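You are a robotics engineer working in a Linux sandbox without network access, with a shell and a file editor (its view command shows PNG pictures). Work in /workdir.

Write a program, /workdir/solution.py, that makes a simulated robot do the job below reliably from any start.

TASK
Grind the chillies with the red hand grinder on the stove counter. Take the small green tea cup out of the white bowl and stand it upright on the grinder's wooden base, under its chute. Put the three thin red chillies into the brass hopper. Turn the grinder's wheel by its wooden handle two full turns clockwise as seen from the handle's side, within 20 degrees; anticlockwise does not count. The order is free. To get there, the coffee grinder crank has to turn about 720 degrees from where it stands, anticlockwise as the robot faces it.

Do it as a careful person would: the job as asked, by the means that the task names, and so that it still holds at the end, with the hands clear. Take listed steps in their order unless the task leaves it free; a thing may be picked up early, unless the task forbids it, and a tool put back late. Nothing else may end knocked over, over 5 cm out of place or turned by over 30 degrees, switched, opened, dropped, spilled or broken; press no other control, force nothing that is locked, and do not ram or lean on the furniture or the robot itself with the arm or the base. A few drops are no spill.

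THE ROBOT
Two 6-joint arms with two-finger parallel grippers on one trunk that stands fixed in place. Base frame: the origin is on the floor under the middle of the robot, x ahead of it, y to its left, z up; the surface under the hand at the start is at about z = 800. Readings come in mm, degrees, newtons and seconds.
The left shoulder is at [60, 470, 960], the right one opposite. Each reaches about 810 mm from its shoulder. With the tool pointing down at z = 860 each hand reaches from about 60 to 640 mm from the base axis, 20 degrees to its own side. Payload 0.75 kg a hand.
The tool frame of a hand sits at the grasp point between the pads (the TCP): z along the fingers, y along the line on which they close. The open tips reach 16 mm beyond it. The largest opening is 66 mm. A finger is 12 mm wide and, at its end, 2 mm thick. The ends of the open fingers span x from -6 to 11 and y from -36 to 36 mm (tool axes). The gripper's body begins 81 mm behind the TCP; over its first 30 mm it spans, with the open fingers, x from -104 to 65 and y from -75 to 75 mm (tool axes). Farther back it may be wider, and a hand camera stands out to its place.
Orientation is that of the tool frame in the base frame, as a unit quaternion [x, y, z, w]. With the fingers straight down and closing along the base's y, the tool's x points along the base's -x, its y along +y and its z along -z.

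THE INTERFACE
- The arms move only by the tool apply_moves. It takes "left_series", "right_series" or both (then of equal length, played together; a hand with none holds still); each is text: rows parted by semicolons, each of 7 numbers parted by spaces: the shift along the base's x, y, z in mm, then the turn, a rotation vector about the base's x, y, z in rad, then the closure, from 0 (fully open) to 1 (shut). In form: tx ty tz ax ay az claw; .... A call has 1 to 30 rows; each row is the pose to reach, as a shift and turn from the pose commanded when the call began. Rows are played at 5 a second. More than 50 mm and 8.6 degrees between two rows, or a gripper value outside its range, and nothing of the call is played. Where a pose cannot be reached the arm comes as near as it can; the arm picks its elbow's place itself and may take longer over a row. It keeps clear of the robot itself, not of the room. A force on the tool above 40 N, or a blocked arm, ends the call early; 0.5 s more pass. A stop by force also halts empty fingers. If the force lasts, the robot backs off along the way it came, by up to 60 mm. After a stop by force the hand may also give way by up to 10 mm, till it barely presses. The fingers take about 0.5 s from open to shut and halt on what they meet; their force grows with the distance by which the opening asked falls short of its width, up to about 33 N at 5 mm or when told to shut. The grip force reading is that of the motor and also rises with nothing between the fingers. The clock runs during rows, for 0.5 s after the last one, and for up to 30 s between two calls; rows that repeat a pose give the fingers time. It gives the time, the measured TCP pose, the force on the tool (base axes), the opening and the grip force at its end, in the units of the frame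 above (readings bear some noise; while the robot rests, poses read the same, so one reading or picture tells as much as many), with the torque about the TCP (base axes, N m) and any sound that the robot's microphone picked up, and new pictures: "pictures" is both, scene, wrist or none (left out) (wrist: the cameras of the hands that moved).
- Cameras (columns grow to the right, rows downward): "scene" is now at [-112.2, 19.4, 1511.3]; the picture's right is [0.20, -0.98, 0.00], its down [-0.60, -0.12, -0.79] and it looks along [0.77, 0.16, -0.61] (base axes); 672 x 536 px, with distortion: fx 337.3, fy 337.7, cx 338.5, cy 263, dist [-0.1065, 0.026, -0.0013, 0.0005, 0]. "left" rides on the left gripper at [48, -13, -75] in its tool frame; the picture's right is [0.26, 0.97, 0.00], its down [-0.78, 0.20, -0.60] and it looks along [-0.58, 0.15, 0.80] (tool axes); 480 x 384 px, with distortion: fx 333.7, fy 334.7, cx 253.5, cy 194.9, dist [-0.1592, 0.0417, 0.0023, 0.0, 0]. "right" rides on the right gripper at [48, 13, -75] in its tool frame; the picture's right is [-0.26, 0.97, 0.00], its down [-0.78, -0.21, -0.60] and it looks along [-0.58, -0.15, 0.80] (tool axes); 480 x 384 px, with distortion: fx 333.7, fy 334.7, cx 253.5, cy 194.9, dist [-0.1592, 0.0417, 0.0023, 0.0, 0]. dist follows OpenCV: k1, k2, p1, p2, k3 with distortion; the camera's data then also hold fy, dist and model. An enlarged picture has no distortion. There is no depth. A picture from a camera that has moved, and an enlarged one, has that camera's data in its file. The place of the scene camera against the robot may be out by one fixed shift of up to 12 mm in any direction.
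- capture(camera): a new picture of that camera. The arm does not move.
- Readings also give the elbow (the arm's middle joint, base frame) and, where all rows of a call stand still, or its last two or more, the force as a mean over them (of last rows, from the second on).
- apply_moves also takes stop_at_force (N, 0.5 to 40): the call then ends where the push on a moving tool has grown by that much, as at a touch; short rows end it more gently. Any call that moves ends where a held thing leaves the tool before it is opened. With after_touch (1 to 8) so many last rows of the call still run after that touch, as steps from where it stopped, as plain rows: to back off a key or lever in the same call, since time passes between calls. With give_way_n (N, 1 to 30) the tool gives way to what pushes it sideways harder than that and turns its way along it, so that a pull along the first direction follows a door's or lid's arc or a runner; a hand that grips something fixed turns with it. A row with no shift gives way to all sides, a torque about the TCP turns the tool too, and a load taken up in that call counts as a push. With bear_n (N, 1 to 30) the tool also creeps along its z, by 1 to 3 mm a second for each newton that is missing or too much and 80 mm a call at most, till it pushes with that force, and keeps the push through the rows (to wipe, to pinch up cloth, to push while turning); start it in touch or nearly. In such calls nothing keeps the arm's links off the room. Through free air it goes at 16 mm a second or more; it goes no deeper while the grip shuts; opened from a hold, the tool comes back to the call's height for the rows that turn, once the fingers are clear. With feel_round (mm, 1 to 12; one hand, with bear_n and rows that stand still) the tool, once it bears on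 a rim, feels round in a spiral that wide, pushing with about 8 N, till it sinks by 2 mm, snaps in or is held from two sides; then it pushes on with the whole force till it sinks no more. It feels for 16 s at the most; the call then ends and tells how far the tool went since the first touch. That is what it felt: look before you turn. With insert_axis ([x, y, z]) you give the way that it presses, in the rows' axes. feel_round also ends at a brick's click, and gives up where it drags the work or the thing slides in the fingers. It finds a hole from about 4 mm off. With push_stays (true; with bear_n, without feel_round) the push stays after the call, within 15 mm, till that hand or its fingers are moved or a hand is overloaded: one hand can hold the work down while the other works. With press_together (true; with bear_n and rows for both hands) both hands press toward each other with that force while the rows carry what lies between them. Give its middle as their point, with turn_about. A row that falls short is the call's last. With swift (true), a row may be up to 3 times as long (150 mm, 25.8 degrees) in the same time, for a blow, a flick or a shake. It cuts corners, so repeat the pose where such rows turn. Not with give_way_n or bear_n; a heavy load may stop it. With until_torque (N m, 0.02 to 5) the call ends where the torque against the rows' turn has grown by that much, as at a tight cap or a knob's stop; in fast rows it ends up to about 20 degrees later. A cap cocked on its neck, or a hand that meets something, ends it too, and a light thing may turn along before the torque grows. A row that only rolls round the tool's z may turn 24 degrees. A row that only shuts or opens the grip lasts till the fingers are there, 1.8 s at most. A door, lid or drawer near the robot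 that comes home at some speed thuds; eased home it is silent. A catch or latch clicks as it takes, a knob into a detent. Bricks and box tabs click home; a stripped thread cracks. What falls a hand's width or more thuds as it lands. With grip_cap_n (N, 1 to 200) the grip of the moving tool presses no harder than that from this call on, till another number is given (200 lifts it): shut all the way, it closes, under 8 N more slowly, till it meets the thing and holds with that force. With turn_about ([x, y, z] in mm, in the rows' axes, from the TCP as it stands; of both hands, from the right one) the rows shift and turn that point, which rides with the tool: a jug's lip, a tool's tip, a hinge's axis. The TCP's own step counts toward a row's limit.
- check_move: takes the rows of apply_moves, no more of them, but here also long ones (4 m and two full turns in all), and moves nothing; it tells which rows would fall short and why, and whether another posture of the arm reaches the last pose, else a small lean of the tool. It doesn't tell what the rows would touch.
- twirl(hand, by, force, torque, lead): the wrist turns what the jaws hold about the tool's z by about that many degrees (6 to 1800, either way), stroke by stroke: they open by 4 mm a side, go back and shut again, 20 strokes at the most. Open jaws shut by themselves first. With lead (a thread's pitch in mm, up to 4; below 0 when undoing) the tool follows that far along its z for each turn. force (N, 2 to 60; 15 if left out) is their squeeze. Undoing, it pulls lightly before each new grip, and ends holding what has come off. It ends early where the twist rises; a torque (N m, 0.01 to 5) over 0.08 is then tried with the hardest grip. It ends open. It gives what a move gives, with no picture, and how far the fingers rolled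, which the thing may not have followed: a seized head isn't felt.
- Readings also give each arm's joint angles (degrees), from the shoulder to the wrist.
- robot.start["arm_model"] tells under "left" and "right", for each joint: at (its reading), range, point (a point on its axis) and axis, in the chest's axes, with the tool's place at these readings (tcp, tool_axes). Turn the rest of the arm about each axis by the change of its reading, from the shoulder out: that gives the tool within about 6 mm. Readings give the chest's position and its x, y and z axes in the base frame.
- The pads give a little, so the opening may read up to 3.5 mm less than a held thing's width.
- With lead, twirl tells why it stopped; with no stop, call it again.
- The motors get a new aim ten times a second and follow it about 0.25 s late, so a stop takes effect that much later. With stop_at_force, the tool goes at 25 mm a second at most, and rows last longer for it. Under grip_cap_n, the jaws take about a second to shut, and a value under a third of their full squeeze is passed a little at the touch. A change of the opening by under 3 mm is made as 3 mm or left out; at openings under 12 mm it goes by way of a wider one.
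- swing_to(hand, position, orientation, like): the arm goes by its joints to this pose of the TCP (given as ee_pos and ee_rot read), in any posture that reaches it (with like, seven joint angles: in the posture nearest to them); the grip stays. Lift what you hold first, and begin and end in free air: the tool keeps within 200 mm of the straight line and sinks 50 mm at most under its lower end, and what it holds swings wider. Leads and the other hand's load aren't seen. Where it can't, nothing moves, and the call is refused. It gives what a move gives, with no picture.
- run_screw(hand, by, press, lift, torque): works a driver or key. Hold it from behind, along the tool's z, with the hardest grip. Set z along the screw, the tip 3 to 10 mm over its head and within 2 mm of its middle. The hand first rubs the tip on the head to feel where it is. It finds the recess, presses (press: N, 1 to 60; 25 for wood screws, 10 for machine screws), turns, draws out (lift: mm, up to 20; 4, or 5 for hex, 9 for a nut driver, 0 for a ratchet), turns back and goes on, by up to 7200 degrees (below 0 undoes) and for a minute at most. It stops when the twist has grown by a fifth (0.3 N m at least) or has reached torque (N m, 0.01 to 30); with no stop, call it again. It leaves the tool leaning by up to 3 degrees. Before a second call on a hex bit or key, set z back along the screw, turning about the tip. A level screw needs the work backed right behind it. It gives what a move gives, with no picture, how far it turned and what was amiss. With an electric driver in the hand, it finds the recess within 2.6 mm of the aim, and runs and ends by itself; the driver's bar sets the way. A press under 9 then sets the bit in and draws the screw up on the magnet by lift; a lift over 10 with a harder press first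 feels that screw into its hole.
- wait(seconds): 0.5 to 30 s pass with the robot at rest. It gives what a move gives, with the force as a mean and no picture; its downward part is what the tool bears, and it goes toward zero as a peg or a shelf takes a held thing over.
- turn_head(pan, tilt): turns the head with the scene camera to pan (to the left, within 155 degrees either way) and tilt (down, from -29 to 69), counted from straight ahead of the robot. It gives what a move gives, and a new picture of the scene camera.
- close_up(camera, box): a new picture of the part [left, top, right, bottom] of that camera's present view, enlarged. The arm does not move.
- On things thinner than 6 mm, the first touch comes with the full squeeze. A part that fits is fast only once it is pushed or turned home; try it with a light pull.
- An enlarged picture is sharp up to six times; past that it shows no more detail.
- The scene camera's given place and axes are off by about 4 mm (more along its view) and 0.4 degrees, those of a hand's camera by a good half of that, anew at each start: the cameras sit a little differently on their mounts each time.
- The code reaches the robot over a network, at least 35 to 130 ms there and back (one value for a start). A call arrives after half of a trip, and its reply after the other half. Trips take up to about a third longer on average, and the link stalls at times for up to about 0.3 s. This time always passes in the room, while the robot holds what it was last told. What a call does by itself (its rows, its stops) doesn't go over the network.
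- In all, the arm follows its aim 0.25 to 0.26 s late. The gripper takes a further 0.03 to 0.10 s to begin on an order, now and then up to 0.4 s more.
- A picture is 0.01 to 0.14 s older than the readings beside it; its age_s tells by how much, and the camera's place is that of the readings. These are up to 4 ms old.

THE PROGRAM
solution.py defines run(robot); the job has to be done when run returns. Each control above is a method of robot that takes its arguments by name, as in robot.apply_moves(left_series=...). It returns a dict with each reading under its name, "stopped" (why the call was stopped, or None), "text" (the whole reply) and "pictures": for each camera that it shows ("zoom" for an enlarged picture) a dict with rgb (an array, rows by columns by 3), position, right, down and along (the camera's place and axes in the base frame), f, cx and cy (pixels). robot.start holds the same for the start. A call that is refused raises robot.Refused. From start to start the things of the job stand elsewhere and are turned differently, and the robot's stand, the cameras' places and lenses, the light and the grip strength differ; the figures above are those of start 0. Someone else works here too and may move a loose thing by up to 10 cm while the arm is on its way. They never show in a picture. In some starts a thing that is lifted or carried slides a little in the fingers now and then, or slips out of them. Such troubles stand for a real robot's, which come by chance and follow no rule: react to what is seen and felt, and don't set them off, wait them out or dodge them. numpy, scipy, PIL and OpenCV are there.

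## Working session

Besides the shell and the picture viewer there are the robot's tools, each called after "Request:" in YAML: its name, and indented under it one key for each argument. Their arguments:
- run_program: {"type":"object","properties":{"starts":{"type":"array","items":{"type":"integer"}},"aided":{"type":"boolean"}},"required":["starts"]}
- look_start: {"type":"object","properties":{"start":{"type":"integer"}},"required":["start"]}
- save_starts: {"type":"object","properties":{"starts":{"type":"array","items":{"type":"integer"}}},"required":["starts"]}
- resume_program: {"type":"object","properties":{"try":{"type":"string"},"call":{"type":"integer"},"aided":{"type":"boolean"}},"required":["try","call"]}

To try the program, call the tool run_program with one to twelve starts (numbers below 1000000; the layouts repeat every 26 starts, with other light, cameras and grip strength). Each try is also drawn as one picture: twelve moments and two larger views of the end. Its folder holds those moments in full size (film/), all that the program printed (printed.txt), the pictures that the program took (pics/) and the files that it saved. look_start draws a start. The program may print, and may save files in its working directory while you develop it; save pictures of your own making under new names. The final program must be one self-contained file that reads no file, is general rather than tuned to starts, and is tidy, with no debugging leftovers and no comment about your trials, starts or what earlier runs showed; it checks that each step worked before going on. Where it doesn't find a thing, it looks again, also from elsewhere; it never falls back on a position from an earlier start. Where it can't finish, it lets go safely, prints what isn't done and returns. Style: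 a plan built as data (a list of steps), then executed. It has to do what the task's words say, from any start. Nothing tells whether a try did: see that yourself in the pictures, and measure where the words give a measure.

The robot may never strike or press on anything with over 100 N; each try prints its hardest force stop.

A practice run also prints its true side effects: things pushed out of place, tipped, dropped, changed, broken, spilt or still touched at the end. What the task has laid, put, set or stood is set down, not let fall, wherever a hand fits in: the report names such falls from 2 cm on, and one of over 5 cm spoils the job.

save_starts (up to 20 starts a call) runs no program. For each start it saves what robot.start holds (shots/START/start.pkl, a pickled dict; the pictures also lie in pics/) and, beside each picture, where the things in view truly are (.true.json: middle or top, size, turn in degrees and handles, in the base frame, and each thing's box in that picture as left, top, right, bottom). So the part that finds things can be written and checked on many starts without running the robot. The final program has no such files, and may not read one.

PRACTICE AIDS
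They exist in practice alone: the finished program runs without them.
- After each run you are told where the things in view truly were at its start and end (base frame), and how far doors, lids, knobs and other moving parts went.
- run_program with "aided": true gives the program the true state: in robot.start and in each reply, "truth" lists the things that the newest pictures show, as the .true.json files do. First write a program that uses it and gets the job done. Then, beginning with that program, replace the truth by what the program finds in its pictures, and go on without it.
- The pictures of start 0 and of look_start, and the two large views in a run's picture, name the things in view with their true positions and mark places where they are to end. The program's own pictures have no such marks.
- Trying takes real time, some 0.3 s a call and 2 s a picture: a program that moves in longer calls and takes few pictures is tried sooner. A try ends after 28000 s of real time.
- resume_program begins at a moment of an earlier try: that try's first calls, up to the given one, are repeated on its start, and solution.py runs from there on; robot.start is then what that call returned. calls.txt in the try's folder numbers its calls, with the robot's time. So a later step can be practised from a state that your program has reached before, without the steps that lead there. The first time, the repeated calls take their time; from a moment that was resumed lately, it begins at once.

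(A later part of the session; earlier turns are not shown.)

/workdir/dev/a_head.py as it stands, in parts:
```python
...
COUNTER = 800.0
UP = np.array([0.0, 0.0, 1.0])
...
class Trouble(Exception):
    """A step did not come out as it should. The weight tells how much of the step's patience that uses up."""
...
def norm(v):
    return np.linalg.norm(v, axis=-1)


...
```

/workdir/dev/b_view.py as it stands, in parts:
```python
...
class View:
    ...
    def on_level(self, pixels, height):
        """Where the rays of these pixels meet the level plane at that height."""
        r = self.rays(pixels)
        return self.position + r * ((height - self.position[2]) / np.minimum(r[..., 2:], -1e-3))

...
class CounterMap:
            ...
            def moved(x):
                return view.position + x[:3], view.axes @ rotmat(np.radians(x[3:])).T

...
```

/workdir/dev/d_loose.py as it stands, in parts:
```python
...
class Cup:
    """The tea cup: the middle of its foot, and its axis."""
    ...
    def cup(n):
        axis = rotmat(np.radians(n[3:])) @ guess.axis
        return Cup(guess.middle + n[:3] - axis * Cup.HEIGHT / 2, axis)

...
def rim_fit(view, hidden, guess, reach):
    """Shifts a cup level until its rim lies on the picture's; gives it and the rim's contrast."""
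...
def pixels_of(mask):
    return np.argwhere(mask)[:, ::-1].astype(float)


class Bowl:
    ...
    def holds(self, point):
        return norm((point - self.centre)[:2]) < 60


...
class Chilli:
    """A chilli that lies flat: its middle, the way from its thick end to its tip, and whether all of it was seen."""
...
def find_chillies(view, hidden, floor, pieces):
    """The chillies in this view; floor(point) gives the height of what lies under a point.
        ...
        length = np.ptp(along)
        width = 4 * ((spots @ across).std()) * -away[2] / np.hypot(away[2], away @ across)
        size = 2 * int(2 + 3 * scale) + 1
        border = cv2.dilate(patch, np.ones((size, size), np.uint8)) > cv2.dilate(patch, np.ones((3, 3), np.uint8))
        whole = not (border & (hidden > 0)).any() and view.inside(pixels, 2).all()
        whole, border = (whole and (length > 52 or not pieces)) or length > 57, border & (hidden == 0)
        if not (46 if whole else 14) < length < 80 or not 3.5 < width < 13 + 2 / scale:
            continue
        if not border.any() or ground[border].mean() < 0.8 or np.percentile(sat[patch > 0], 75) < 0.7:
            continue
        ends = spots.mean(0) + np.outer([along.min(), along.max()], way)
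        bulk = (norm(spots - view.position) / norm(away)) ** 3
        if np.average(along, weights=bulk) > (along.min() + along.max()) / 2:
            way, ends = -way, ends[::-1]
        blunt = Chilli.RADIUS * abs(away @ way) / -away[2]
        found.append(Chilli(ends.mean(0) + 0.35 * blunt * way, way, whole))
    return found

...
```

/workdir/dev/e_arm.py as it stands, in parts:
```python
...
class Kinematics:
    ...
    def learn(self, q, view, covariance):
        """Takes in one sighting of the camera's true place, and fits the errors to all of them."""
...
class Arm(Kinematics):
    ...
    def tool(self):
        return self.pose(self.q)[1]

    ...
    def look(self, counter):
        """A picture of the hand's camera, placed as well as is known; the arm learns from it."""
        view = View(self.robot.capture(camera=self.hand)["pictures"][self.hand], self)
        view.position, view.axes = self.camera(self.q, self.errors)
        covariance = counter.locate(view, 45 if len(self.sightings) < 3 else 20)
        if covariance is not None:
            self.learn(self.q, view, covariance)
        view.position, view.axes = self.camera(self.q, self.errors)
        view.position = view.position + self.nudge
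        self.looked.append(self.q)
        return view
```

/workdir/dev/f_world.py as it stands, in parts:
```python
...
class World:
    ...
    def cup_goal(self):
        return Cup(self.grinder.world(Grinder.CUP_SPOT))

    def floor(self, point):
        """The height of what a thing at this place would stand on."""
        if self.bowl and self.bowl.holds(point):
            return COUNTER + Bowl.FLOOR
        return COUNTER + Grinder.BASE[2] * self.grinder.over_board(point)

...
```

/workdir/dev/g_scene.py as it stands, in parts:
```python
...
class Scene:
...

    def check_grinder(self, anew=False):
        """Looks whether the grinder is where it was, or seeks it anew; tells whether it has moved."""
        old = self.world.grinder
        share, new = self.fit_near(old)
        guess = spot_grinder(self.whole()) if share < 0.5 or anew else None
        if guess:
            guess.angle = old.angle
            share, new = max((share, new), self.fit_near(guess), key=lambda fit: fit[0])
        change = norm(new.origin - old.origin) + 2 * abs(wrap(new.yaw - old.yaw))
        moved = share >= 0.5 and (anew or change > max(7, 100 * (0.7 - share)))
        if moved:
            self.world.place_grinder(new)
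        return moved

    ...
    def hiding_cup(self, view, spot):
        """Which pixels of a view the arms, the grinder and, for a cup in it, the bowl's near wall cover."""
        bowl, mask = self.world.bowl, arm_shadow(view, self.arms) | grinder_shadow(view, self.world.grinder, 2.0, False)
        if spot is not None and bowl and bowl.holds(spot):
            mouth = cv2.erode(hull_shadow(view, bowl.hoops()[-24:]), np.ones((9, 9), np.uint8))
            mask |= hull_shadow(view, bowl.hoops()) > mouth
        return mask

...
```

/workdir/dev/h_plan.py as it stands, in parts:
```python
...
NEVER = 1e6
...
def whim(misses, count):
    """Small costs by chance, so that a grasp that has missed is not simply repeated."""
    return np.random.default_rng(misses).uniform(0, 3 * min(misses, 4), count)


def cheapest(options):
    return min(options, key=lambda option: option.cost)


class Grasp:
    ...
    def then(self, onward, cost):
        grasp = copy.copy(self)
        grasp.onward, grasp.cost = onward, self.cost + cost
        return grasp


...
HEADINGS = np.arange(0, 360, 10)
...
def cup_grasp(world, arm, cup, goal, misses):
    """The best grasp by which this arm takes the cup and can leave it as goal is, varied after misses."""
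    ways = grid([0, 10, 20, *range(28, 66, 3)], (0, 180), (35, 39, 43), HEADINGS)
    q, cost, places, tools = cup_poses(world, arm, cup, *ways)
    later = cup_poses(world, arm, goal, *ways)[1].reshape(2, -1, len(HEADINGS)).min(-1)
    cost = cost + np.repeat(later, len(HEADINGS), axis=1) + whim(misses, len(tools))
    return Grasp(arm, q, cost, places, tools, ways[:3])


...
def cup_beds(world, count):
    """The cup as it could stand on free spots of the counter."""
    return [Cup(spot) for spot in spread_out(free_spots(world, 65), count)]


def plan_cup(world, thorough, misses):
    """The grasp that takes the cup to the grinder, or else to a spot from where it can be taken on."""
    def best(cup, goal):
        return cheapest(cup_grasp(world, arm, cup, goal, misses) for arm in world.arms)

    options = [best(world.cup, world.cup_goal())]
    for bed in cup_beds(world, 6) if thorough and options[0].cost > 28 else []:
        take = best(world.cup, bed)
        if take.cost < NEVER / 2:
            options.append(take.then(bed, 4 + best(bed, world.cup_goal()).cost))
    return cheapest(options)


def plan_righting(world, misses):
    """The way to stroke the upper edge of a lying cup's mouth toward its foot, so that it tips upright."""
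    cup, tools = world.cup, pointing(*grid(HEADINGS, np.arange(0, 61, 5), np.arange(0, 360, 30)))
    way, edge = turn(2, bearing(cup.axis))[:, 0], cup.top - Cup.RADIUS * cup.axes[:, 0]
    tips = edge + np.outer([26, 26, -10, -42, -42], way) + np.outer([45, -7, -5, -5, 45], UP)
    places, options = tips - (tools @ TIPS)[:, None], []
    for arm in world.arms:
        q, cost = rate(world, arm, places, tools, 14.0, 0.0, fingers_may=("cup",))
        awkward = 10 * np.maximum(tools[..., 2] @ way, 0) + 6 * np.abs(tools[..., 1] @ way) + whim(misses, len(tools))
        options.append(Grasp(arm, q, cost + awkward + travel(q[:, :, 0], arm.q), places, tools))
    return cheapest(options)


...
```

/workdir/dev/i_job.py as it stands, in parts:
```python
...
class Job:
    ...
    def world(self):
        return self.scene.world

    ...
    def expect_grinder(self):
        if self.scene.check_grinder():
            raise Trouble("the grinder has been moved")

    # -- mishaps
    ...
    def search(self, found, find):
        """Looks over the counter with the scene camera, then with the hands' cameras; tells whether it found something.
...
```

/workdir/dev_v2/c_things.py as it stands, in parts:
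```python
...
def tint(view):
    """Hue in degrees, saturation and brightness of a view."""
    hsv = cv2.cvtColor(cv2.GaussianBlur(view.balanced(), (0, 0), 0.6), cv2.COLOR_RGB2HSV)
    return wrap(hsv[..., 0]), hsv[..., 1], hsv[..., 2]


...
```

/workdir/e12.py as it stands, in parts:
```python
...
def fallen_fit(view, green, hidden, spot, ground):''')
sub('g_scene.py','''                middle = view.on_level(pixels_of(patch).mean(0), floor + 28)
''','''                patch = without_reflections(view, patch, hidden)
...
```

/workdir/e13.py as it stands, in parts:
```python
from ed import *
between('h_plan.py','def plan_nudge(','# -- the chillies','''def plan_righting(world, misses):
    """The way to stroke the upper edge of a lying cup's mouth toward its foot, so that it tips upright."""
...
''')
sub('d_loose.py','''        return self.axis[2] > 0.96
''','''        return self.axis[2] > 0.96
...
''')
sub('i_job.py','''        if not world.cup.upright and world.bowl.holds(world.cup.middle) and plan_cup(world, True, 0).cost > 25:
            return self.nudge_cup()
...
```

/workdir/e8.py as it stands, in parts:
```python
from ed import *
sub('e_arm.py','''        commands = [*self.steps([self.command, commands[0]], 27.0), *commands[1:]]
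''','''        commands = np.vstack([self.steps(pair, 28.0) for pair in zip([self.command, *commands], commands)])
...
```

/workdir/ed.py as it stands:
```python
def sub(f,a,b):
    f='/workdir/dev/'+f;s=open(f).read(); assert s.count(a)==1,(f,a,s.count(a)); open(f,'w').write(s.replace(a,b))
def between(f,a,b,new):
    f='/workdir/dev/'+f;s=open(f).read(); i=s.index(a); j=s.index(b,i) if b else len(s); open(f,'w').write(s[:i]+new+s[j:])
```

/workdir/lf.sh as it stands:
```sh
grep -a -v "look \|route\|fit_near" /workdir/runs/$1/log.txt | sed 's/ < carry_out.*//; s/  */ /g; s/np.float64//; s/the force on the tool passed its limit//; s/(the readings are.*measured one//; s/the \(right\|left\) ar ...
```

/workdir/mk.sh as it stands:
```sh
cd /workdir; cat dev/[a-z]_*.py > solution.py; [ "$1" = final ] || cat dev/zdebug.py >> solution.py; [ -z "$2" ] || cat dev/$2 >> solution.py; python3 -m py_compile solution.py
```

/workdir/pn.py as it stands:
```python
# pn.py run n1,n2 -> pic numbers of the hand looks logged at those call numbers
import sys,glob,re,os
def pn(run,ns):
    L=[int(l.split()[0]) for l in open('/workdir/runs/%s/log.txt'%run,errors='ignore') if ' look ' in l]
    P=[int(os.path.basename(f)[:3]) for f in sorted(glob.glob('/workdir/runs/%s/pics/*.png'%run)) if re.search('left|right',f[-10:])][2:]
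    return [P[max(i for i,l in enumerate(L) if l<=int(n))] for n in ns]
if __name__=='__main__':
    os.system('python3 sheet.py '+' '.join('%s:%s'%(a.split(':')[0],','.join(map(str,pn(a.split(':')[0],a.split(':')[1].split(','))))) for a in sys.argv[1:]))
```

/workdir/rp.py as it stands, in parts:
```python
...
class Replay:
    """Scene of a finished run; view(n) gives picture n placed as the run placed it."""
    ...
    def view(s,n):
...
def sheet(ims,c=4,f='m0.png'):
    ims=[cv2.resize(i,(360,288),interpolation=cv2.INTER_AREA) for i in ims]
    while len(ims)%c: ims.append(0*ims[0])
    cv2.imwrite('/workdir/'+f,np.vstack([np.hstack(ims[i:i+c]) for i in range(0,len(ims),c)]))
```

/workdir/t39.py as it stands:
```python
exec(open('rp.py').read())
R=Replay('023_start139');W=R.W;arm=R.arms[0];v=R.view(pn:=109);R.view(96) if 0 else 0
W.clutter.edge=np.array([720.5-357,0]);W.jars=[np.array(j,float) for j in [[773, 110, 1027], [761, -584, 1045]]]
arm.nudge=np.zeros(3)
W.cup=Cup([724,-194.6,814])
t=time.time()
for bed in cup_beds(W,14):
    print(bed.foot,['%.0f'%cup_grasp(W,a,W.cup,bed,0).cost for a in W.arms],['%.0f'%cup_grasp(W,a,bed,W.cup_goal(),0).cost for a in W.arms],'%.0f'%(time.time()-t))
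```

```bash
cd /workdir; cat > t40.py <<'E'
exec(open('rp.py').read())
import sys
def probe(R,n,guess):
    v=R.view(n);S=R.S;W=R.W
    hidden=S.hiding_cup(v,guess.middle)
    sight=guess.top-v.position
    out=[]
    for dz in np.arange(-6,6.1,1):
        g=Cup(guess.foot+sight*dz/sight[2]);c,k=rim_fit(v,hidden,g,5)
        out.append((k,dz,c.foot))
    k,dz,f=max(out,key=lambda o:o[0])
    print(n,'elev %.0f range %.0f'%(np.degrees(np.arcsin(-sight[2]/norm(sight))),norm(sight)),'level',out[6][2],'%.3f'%out[6][0],'best dz',dz,f,'%.3f'%k,np.int32([1000*o[0] for o in out]))
for run in sys.argv[1:]:
    R=Replay(run);print(run)
    L=open(R.dir+'/log.txt',errors='ignore').read().split('\n')
    looks=[i for i,l in enumerate(L) if ' look ' in l]
    for k,i in enumerate(looks):
        m=re.search(r'find_cup True \[(.*?)\]\s*(\(\d+s\))?\s*$',L[i+1])
        if m and k<len(R.hand):
            foot=np.array(m.group(1).split(),float)
            if abs(foot[2]-814)<1: probe(R,R.hand[k],Cup(foot))
E
python3 t40.py 023_start139 023_start130 023_start131 023_start136 023_start144 023_start145 023_start146 023_start149 023_start150 023_start151 023_start153 023_start155
```

```text
023_start139
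102 elev 21 range 171 level [ 734.3 -182.5  814. ] 0.240 best dz 3.0 [ 727.2 -184.   817. ] 0.243 [140 140 139 161 204 231 239 241 242 242 237 224 210]
109 elev 12 range 120 level [ 742.6 -182.8  814. ] 0.141 best dz 2.0 [ 734.3 -182.4  816. ] 0.235 [ 83  89 101 122 119 124 141 215 235 213 190 178 151]
120 elev 56 range 141 level [ 725.8 -193.3  814. ] 0.278 best dz -5.0 [ 728.8 -192.7  809. ] 0.290 [289 289 288 287 287 283 277 274 265 235 156 167 183]
127 elev 60 range 106 level [ 724.1 -194.6  814. ] 0.275 best dz -1.0 [ 724.2 -194.4  813. ] 0.276 [220 241 262 268 273 275 275 273 260 217 161 183 195]
023_start130
106 elev 23 range 152 level [632.3 -97.1 814. ] 0.181 best dz -4.0 [637.5 -92.3 810. ] 0.239 [233 238 238 232 212 195 181 162 136 121 109 100  96]
023_start131
121 elev 35 range 162 level [634.5 -84.7 814. ] 0.266 best dz -1.0 [635.8 -83.6 813. ] 0.267 [238 248 256 261 266 267 266 261 249 226 186 153 134]
124 elev 27 range 113 level [636. -84. 814.] 0.227 best dz -2.0 [637.6 -82.8 812. ] 0.233 [172 211 228 231 233 231 227 222 205 187 171 155 139]
023_start136
127 elev 31 range 163 level [ 673.5 -129.1  814. ] 0.262 best dz 2.0 [ 670.3 -131.1  816. ] 0.265 [189 220 240 250 256 258 262 263 264 258 237 187 155]
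130 elev 23 range 109 level [ 672.4 -129.2  814. ] 0.225 best dz -2.0 [ 677.2 -128.5  812. ] 0.230 [146 149 179 223 230 226 224 221 194 178 172 161 130]
023_start144
46 elev 67 range 184 level [ 679.8 -145.2  814. ] 0.296 best dz 1.0 [ 679.7 -145.6  815. ] 0.298 [286 292 292 292 293 294 295 298 297 295 295 291 278]
130 elev 28 range 155 level [ 675.5 -144.4  814. ] 0.250 best dz -1.0 [ 676.6 -143.   813. ] 0.251 [208 224 234 243 248 251 250 248 235 201 157 138 129]
133 elev 18 range 105 level [ 675.9 -145.   814. ] 0.204 best dz -2.0 [ 681.  -140.7  812. ] 0.230 [154 172 209 226 229 228 204 188 179 168 149 148 142]
023_start145
140 elev 35 range 163 level [641.1 -78.3 814. ] 0.258 best dz 1.0 [639.6 -78.9 815. ] 0.261 [170 197 223 240 249 254 258 260 260 259 252 233 187]
147 elev 27 range 113 level [643.5 -77.2 814. ] 0.237 best dz 1.0 [641.2 -77.2 815. ] 0.238 [146 148 147 151 201 232 237 238 235 229 216 187 171]
023_start146
95 elev 32 range 162 level [ 618.8 -280.4  814. ] 0.263 best dz -1.0 [ 619.3 -278.6  813. ] 0.266 [223 238 251 260 265 265 263 258 239 230 199 133 118]
102 elev 27 range 112 level [ 618.5 -280.9  814. ] 0.218 best dz -1.0 [ 619.7 -278.7  813. ] 0.237 [152 172 211 226 233 236 217 176 164 161 163 145 134]
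023_start149
142 elev 35 range 164 level [627.4 -98.8 814. ] 0.256 best dz 2.0 [ 624.4 -100.4  816. ] 0.261 [181 209 230 240 245 250 256 258 260 259 255 243 214]
146 elev 26 range 112 level [629.4 -97.8 814. ] 0.229 best dz 3.0 [625.9 -99.5 817. ] 0.233 [150 150 150 152 205 225 228 227 229 233 219 206 178]
023_start150
45 elev 35 range 427 level [ 272.7 1035.8  814. ] 0.120 best dz -6.0 [ 275.5 1042.9  808. ] 0.125 [125 120 120 120 120 120 120 120 120 120 120 120 120]
155 elev 33 range 161 level [ 275.8 1036.8  814. ] 0.271 best dz 1.0 [ 275.5 1035.   815. ] 0.273 [164 169 204 231 254 263 270 273 271 266 257 233 178]
161 elev 24 range 112 level [ 275.1 1037.8  814. ] 0.257 best dz 0.0 [ 275.1 1037.8  814. ] 0.257 [143 147 149 160 223 251 257 254 236 221 148 140 134]
023_start151
168 elev 22 range 157 level [676.1 -89.3 814. ] 0.244 best dz -1.0 [678.  -88.7 813. ] 0.245 [203 228 235 240 244 244 244 230 206 175 153 130 119]
174 elev 14 range 112 level [679.7 -87.7 814. ] 0.199 best dz -2.0 [683.9 -87.2 812. ] 0.230 [120 145 203 228 230 223 199 195 173 148 139 115 113]
023_start153
155 elev 34 range 162 level [ 587.4 -129.6  814. ] 0.256 best dz 2.0 [ 584.  -131.2  816. ] 0.262 [168 182 222 238 244 250 255 259 262 261 259 250 228]
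161 elev 25 range 116 level [ 590.1 -129.1  814. ] 0.236 best dz 0.0 [ 590.1 -129.1  814. ] 0.236 [152 151 152 152 172 226 236 235 235 231 235 221 202]
023_start155
166 elev 18 range 161 level [ 741.9 -133.7  814. ] 0.231 best dz -2.0 [ 746.9 -131.1  812. ] 0.233 [146 175 211 227 232 232 231 223 207 185 167 146 132]
```

```bash
cd /workdir; cat > e14.py <<'E'
exec(open('ed.py').read())
sub('e_arm.py','''            self.learn(self.q, view, covariance)
''','''            self.learn(self.q, view, covariance)
        elif self.sightings and norm(self.q - self.sightings[-1][0]) > 25:
            self.nudge = np.zeros(3)
''')
sub('h_plan.py','''    """The best grasp by which this arm takes the cup and can leave it as goal is, varied after misses."""
''','''    """The best grasp by which this arm takes the cup and can leave it as goal is, varied after misses.

    A camera that looks nearly level judges the cup's distance badly."""
''')
sub('h_plan.py','''    cost = cost + np.repeat(later, len(HEADINGS), axis=1) + whim(misses, len(tools))
''','''    cost = cost + np.repeat(later, len(HEADINGS), axis=1) + whim(misses, len(tools))
    cost += 20 * np.maximum(tools[:, 2] @ arm.lens_axes[2] + 0.35, 0)
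''')
between('h_plan.py','def plan_cup(','def plan_righting(','''def plan_cup(world, thorough, misses):
    """The grasp that takes the cup to the grinder, or else to a spot from where it can be taken on.

    Out of the bowl, any free spot will do if there is no better one."""
    def best(cup, goal):
        return cheapest(cup_grasp(world, arm, cup, goal, misses) for arm in world.arms)

    options, worst = [best(world.cup, world.cup_goal())], 150 if world.bowl.holds(world.cup.foot) else NEVER
    for number, bed in enumerate(cup_beds(world, 16) if thorough and options[0].cost > 28 else []):
        if number >= 6 and cheapest(options).cost < NEVER / 2:
            break
        take = best(world.cup, bed)
        if take.cost < NEVER / 2:
            options.append(take.then(bed, 4 + min(best(bed, world.cup_goal()).cost, worst)))
    return cheapest(options)


''')
E
cat ed.py; python3 e14.py; grep -n -A22 "def plan_cup" dev/h_plan.py | head -30; python3 pn.py 023_start155:50,88,99,110; sh lf.sh 023_start155 40 135 170
```

```text
def sub(f,a,b):
    f='/workdir/dev/'+f;s=open(f).read(); assert s.count(a)==1,(f,a,s.count(a)); open(f,'w').write(s.replace(a,b))
def between(f,a,b,new):
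    f='/workdir/dev/'+f;s=open(f).read(); i=s.index(a); j=s.index(b,i) if b else len(s); open(f,'w').write(s[:i]+new+s[j:])
146:def plan_cup(world, thorough, misses):
147-    """The grasp that takes the cup to the grinder, or else to a spot from where it can be taken on.
148-
149-    Out of the bowl, any free spot will do if there is no better one."""
150-    def best(cup, goal):
151-        return cheapest(cup_grasp(world, arm, cup, goal, misses) for arm in world.arms)
152-
153-    options, worst = [best(world.cup, world.cup_goal())], 150 if world.bowl.holds(world.cup.foot) else NEVER
154-    for number, bed in enumerate(cup_beds(world, 16) if thorough and options[0].cost > 28 else []):
155-        if number >= 6 and cheapest(options).cost < NEVER / 2:
156-            break
157-        take = best(world.cup, bed)
158-        if take.cost < NEVER / 2:
159-            options.append(take.then(bed, 4 + min(best(bed, world.cup_goal()).cost, worst)))
160-    return cheapest(options)
161-
162-
163-def plan_righting(world, misses):
164-    """The way to stroke the upper edge of a lying cup's mouth toward its foot, so that it tips upright."""
165-    cup, tools = world.cup, pointing(*grid(HEADINGS, np.arange(0, 61, 5), np.arange(0, 360, 30)))
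166-    way, edge = turn(2, bearing(cup.axis))[:, 0], cup.top - Cup.RADIUS * cup.axes[:, 0]
167-    tips = edge + np.outer([26, 26, -10, -42, -42], way) + np.outer([45, -7, -5, -5, 45], UP)
168-    places, options = tips - (tools @ TIPS)[:, None], []
107 208 find_chillies ['[463.2 215.9] 73 True'] 
107 208 prepare left 9.7 way [10, 180, -18, 32] z [ 5 16 -98] at [456 194 816] onward None (4s)
110 218 find_chillies [] 
110 218 TROUBLE the chilli does not lie as expected < find_again < take_chilli < feed_chilli
118 223 find_chillies ['[463.2 215.9] 73 True'] 
118 223 prepare left 8.3 way [10, 180, -18, 32] z [ 5 16 -98] at [456 194 816] onward None (4s)
123 237 settle at [455.5 189.5 838.2] off [0.3 0.6 0. ] f [-12.6 11.7 2.9] 
124 238 settle at [456.7 193.2 814.6] off [0.4 1. 1.5] f [ 2.6 -3.7 5.8] 
125 240 settle at [456.7 193.2 812.6] off [0. 1.2 1.6] f [-14.3 11.6 7. ] 
127 243 grip ('left', (0, 10), 7.9) (6s)
129 252 FORCE left [-19.6, 20.1, -15.9]
132 255 settle at [ 505.1 15.9 1094.8] off [-0.5 0.8 -0.3] f [ 1.6 -4. 8.5] 
133 257 settle at [ 513.9 8.4 1063. ] off [ 0.1 1.5 -0.8] f [ 1.3 -3.1 6.6] 
135 262 prepare right 21.4 way [55, 0, 43] z [ 70 41 -57] at [ 740 -134 863] onward None 
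140 275 find_cup True [ 742.1 -134.2 814. ] 
141 278 FORCE right [-28.7, -12.2, 2.9]
142 279 settle at [ 722.8 -145.4 875.7] off [-0.1 0.3 -0.5] f [-16.5 -7. 4.3] 
143 279 find_cup False [ 742.1 -134.2 814. ] 
144 281 FORCE right [-30.9, -13.3, 3.7]
145 282 FORCE right [-31.0, -14.6, 6.1]
148 285 FORCE right [-31.4, -14.3, 3.7]
148 285 settle at [ 733.1 -137.3 863.1] off [ 0.6 -0.1 3.7] f [-31.4 -14.3 3.7] (14s)
149 287 FORCE right [-31.0, -11.8, 5.2]
149 287 grip ('right', (0, 18), 54.6) (5s)
156 302 settle at [445.9 -42.6 881.1] off [ 0.9 1.1 -0.2] f [-4.7 -9. 2. ] 
160 309 find_cup True [459.8 -47. 818. ] 
168 316 find_chillies [] 
168 316 find_cup True [460.8 -46. 818. ] 
170 316 read_wheel True -0.2847396619617939 
170 316 prepare 114 r69:30/15 r129:30/120 r159:30/150 r209:30/180 r269:30/210 r329:30/255 r399:45/345 r469:30/75 r519:30/150 r569:30/180 r619:30/210 r669:30/240 r719:30/3
176 332 settle at [ 513.3 -118.8 961.2] off [-0.8 0.3 -0.8] f [-13.7 -7.3 7.1] 
177 334 grip ('right', (0, 12), 21.3) (6s)
179 345 FORCE right [-30.4, -14.5, -10.3]
181 348 stroke right -1 -0-70 (84s)
190 366 settle at [ 558.5 -83. 1042.7] off [ 0.4 -0.7 0.7] f [4.7 3.1 4.1] (7s)
191 369 grip ('right', (0, 12), 20.4) (6s)
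192 375 FORCE right [-24.7, -14.1, 2.0]
194 379 stroke right 1 70-130 (82s)
197 383 FORCE right [-25.5, -14.9, 3.3]
197 383 settle at [ 620.3 -25.9 1027.8] off [-0.3 0.4 -0.7] f [-25.5 -14.9 3.3] 
198 385 grip ('right', (0, 12), 20.2) (7s)
199 389 FORCE right [-25.2, -12.7, 3.7]
201 393 FORCE right [26.8, 13.6, -4.4]
201 393 stroke right 1 130-160 (38s)
204 400 FORCE right [-31.0, -17.6, 5.4]
204 400 settle at [639. -8.6 991.9] off [-0.1 -0. -0.6] f [-31. -17.6 5.4] 
205 402 grip ('right', (0, 12), 21.8) (6s)
206 408 FORCE right [-31.7, -15.8, 1.7]
208 411 FORCE right [29.3, 15.0, -5.0]
208 411 stroke right 1 160-210 (43s)
211 416 FORCE right [-25.9, -14.4, 6.4]
211 416 settle at [634.7 -12.6 919.9] off [-1.3 -0.1 0.2] f [-25.9 -14.4 6.4] 
212 418 grip ('right', (0, 12), 21.3) (7s)
213 425 FORCE right [-31.9, -16.5, 0.1]
215 428 FORCE right [25.5, 13.4, -3.3]
215 428 stroke right 1 210-270 (43s)
220 439 settle at [576. -60.9 877.3] off [-1.2 0.3 -0.7] f [-17.9 -9.5 6.5] 
221 441 grip ('right', (0, 12), 20.1) (5s)
224 451 stroke right -1 270-330 (57s)
231 467 settle at [ 534.7 -120.7 919.6] off [-0.2 -0.3 1.3] f [5.7 3.7 3.2] 
232 469 grip ('right', (0, 12), 23.2) (6s)
234 477 FORCE right [-30.8, -11.9, -5.5]
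236 481 stroke right 1 330-400 (69s)
243 496 settle at [ 527.8 -105.4 1015.6] off [0.1 0.5 0.2] f [4.4 3.5 4.6] (4s)
244 498 grip ('right', (0, 12), 20.2) (5s)
246 507 FORCE right [-30.1, -16.1, -6.8]
248 511 FORCE right [28.2, 12.9, 3.0]
248 511 stroke right -1 400-470 (71s)
254 524 FORCE right [-25.9, -14.3, 5.9]
254 524 settle at [ 601.3 -43.4 1042.8] off [ 0.1 0. -0.7] f [-25.9 -14.3 5.9] 
255 526 FORCE right [-25.7, -14.8, 7.0]
255 526 grip ('right', (0, 12), 20.2) (5s)
258 535 FORCE right [27.4, 13.5, -4.0]
258 535 stroke right 1 470-520 (56s)
261 539 FORCE right [-30.8, -17.0, 6.6]
262 540 FORCE right [-24.3, -13.7, 5.9]
263 542 FORCE right [25.1, 13.4, -9.3]
264 542 settle at [639. -8.6 991.9] off [ 0.8 0.2 -1.1] f [ 7.6 5.4 -8.4] (7s)
265 545 grip ('right', (0, 12), 21.4) (7s)
266 547 TROUBLE stopped in row 8 (right hand):  at 40 N  < play < follow < stroke < turn_wheel
269 551 FORCE right [27.0, 13.8, -7.3]
274 556 read_wheel True 531.3113172151722 (12s)
274 556 prepare 37 r571:30/180 r631:30/210 r691:30/255 r719:45/345 
278 565 FORCE right [-27.8, -16.9, 5.5]
278 565 settle at [642.2 -5.7 975. ] off [-0.8 -0.4 -0.7] f [-27.8 -16.9 5.5] 
279 567 grip ('right', (0, 12), 22.1) (6s)
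280 572 FORCE right [-30.3, -13.8, 1.5]
282 574 FORCE right [-30.1, -16.5, 1.1]
282 574 TROUBLE stopped in row 4 (right hand):  at 40 N  < play < follow < go < withdraw < stroke
284 577 FORCE right [29.3, 13.6, -4.5]
286 577 read_wheel True 570.8374826707519 
286 577 prepare 25 r630:30/210 r690:30/255 r719:45/345 
289 584 FORCE right [-24.5, -13.6, 7.0]
290 585 FORCE right [-24.8, -14.8, 7.1]
290 585 settle at [634.1 -13.2 918.4] off [-0.7 0.5 -0.3] f [-24.8 -14.8 7.1] 
291 588 grip ('right', (0, 12), 21.6) (7s)
```

View /workdir/m0.png

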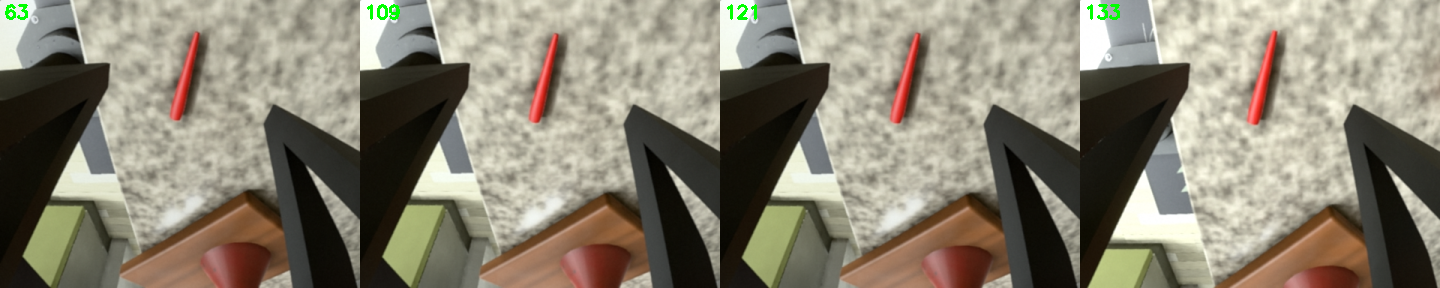

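```bash
cd /workdir; cat > t41.py <<'E'
exec(open('rp.py').read())
R=Replay('023_start155');S=R.S;W=R.W
ims=[]
for n in (63,109,121,133):
    view=R.view(n);hidden=S.hidden(view)
    print(n,[(c.middle,c.whole) for c in find_chillies(view,hidden,W.floor,True)])
    hue,sat,val=tint(view)
    red=(np.abs(hue) < 13) & (sat > 0.55) & (val > 0.3)
    im=view.rgb[...,::-1].copy();im[hidden>0]//=2;im[red]=(0,255,0);ims.append(im)
    count, labels, stats, _ = cv2.connectedComponentsWithStats((red & (hidden == 0)).astype(np.uint8))
    ground = ((sat < 0.4) | ((hue > 13) & (hue < 40))) & (val > 0.15)
    for i in 1 + np.flatnonzero(stats[1:, cv2.CC_STAT_AREA] >= 100):
        patch = (labels == i).astype(np.uint8)
        pixels = pixels_of(patch)
        spots = view.on_level(pixels, W.floor(view.on_level(pixels.mean(0), COUNTER + 20)) + Chilli.RADIUS)
        away = spots.mean(0) - view.position
        scale = view.focal[0] / norm(away)
        way = np.linalg.svd(spots - spots.mean(0), full_matrices=False)[2][0]
        across = np.cross(UP, way)
        along = (spots - spots.mean(0)) @ way
        width = 4 * ((spots @ across).std()) * -away[2] / np.hypot(away[2], away @ across)
        size = 2 * int(2 + 3 * scale) + 1
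        border = cv2.dilate(patch, np.ones((size, size), np.uint8)) > cv2.dilate(patch, np.ones((3, 3), np.uint8))
        print('  ',pixels.mean(0),'len %.1f w %.1f ground %.2f sat75 %.2f'%(np.ptp(along),width,ground[border].mean(),np.percentile(sat[patch > 0], 75)),spots.mean(0))
sheet(ims)
E
python3 t41.py
```

```text
63 []
   [249.5 105.7] len 60.9 w 5.4 ground 0.80 sat75 0.83 [463.8 213.7 804.5]
109 []
   [248.1 108.6] len 61.1 w 5.4 ground 0.79 sat75 0.83 [463.6 213.6 804.5]
121 []
   [250. 109.] len 61.3 w 5.4 ground 0.78 sat75 0.83 [463.5 213.4 804.5]
133 []
   [246.5 107.6] len 60.4 w 5.5 ground 0.78 sat75 0.83 [463.4 213.4 804.5]
   [233.9 119.5] len 31.5 w 1.1 ground 0.48 sat75 0.57 [457.3 208.3 804.5]
```

```bash
cd /workdir; cat > e15.py <<'E'
exec(open('ed.py').read())
sub('d_loose.py','''        size = 2 * int(2 + 3 * scale) + 1
        border = cv2.dilate(patch, np.ones((size, size), np.uint8)) > cv2.dilate(patch, np.ones((3, 3), np.uint8))
''','''        blur, beyond = (cv2.dilate(patch, np.ones((2 * int(reach) + 1,) * 2, np.uint8))
                        for reach in (1 + 0.7 * scale, 2 + 3 * scale))
        border = beyond > blur
''')
sub('d_loose.py','''        if not border.any() or ground[border].mean() < 0.8 or np.percentile(sat[patch > 0], 75) < 0.7:
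''','''        alone = border.any() and ground[border].mean() > (0.6 if pieces else 0.8)
        if not alone or np.percentile(sat[patch > 0], 75) < 0.7:
''')
sub('g_scene.py','''    def check_grinder(self, anew=False):
        """Looks whether the grinder is where it was, or seeks it anew; tells whether it has moved."""
''','''    def check_grinder(self, anew=False, least=7.0):
        """Looks whether the grinder is where it was, or seeks it anew; tells whether it has moved more than least."""
''')
sub('g_scene.py','change > max(7, 100','change > max(least, 100')
sub('i_job.py','''        if self.scene.check_grinder():
            raise Trouble("the grinder has been moved")
''','''        """Makes sure that the grinder is still in its place; a loaded hand hides much of it."""
        if self.scene.check_grinder(least=20.0 if self.held else 7.0):
            raise Trouble("the grinder has been moved")
''')
E
python3 e15.py; python3 t41.py | grep -v "^  "; grep -l "find_chillies\|chillies_in" t*.py; python3 t39.py >/dev/null 2>&1 &
cat > t42.py <<'E'
exec(open('rp.py').read())
R=Replay('023_start139');W=R.W;arm=R.arms[0];v=R.view(109)
W.clutter.edge=np.array([720.5-357,0]);W.jars=[np.array(j,float) for j in [[773, 110, 1027], [761, -584, 1045]]]
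arm.nudge=np.zeros(3)
for f in ([724,-194.6,814],[723.7,-180.9,814],[449.4,-234.3,800]):
    W.cup=Cup(f);t=time.time()
    p=plan_cup(W,True,0);print('plan %.0f'%p.cost,p.arm.hand,p.way,p.onward and p.onward.foot,'look z %.2f'%(p.tool[2]@p.arm.lens_axes[2]),'%.0fs'%(time.time()-t))
E
python3 t42.py; nproc; free -g | head -2
```

```text
63 [(array([464. , 214.6, 804.5]), np.True_)]
109 [(array([463.8, 214.5, 804.5]), np.True_)]
121 [(array([463.8, 214.5, 804.5]), np.True_)]
133 [(array([463.7, 214.4, 804.5]), np.True_)]
t41.py
t7.py
plan 174 right [np.float64(46.0), np.float64(180.0), np.float64(43.0)] [ 449.4 -234.3  800. ] look z -0.97 15s
plan 36 right [np.float64(46.0), np.float64(180.0), np.float64(35.0)] [449.4 125.7 800. ] look z -0.97 12s
plan 20 right [np.float64(55.0), np.float64(180.0), np.float64(35.0)] [449.4 125.7 800. ] look z -0.93 23s
2
               total        used        free      shared  buff/cache   available
Mem:               3           0           3           0           0           3
```

```bash
cd /workdir; sh mk.sh dev; awk 'length>120' dev/[a-z]_*.py | head
```

```text
(no output)
```

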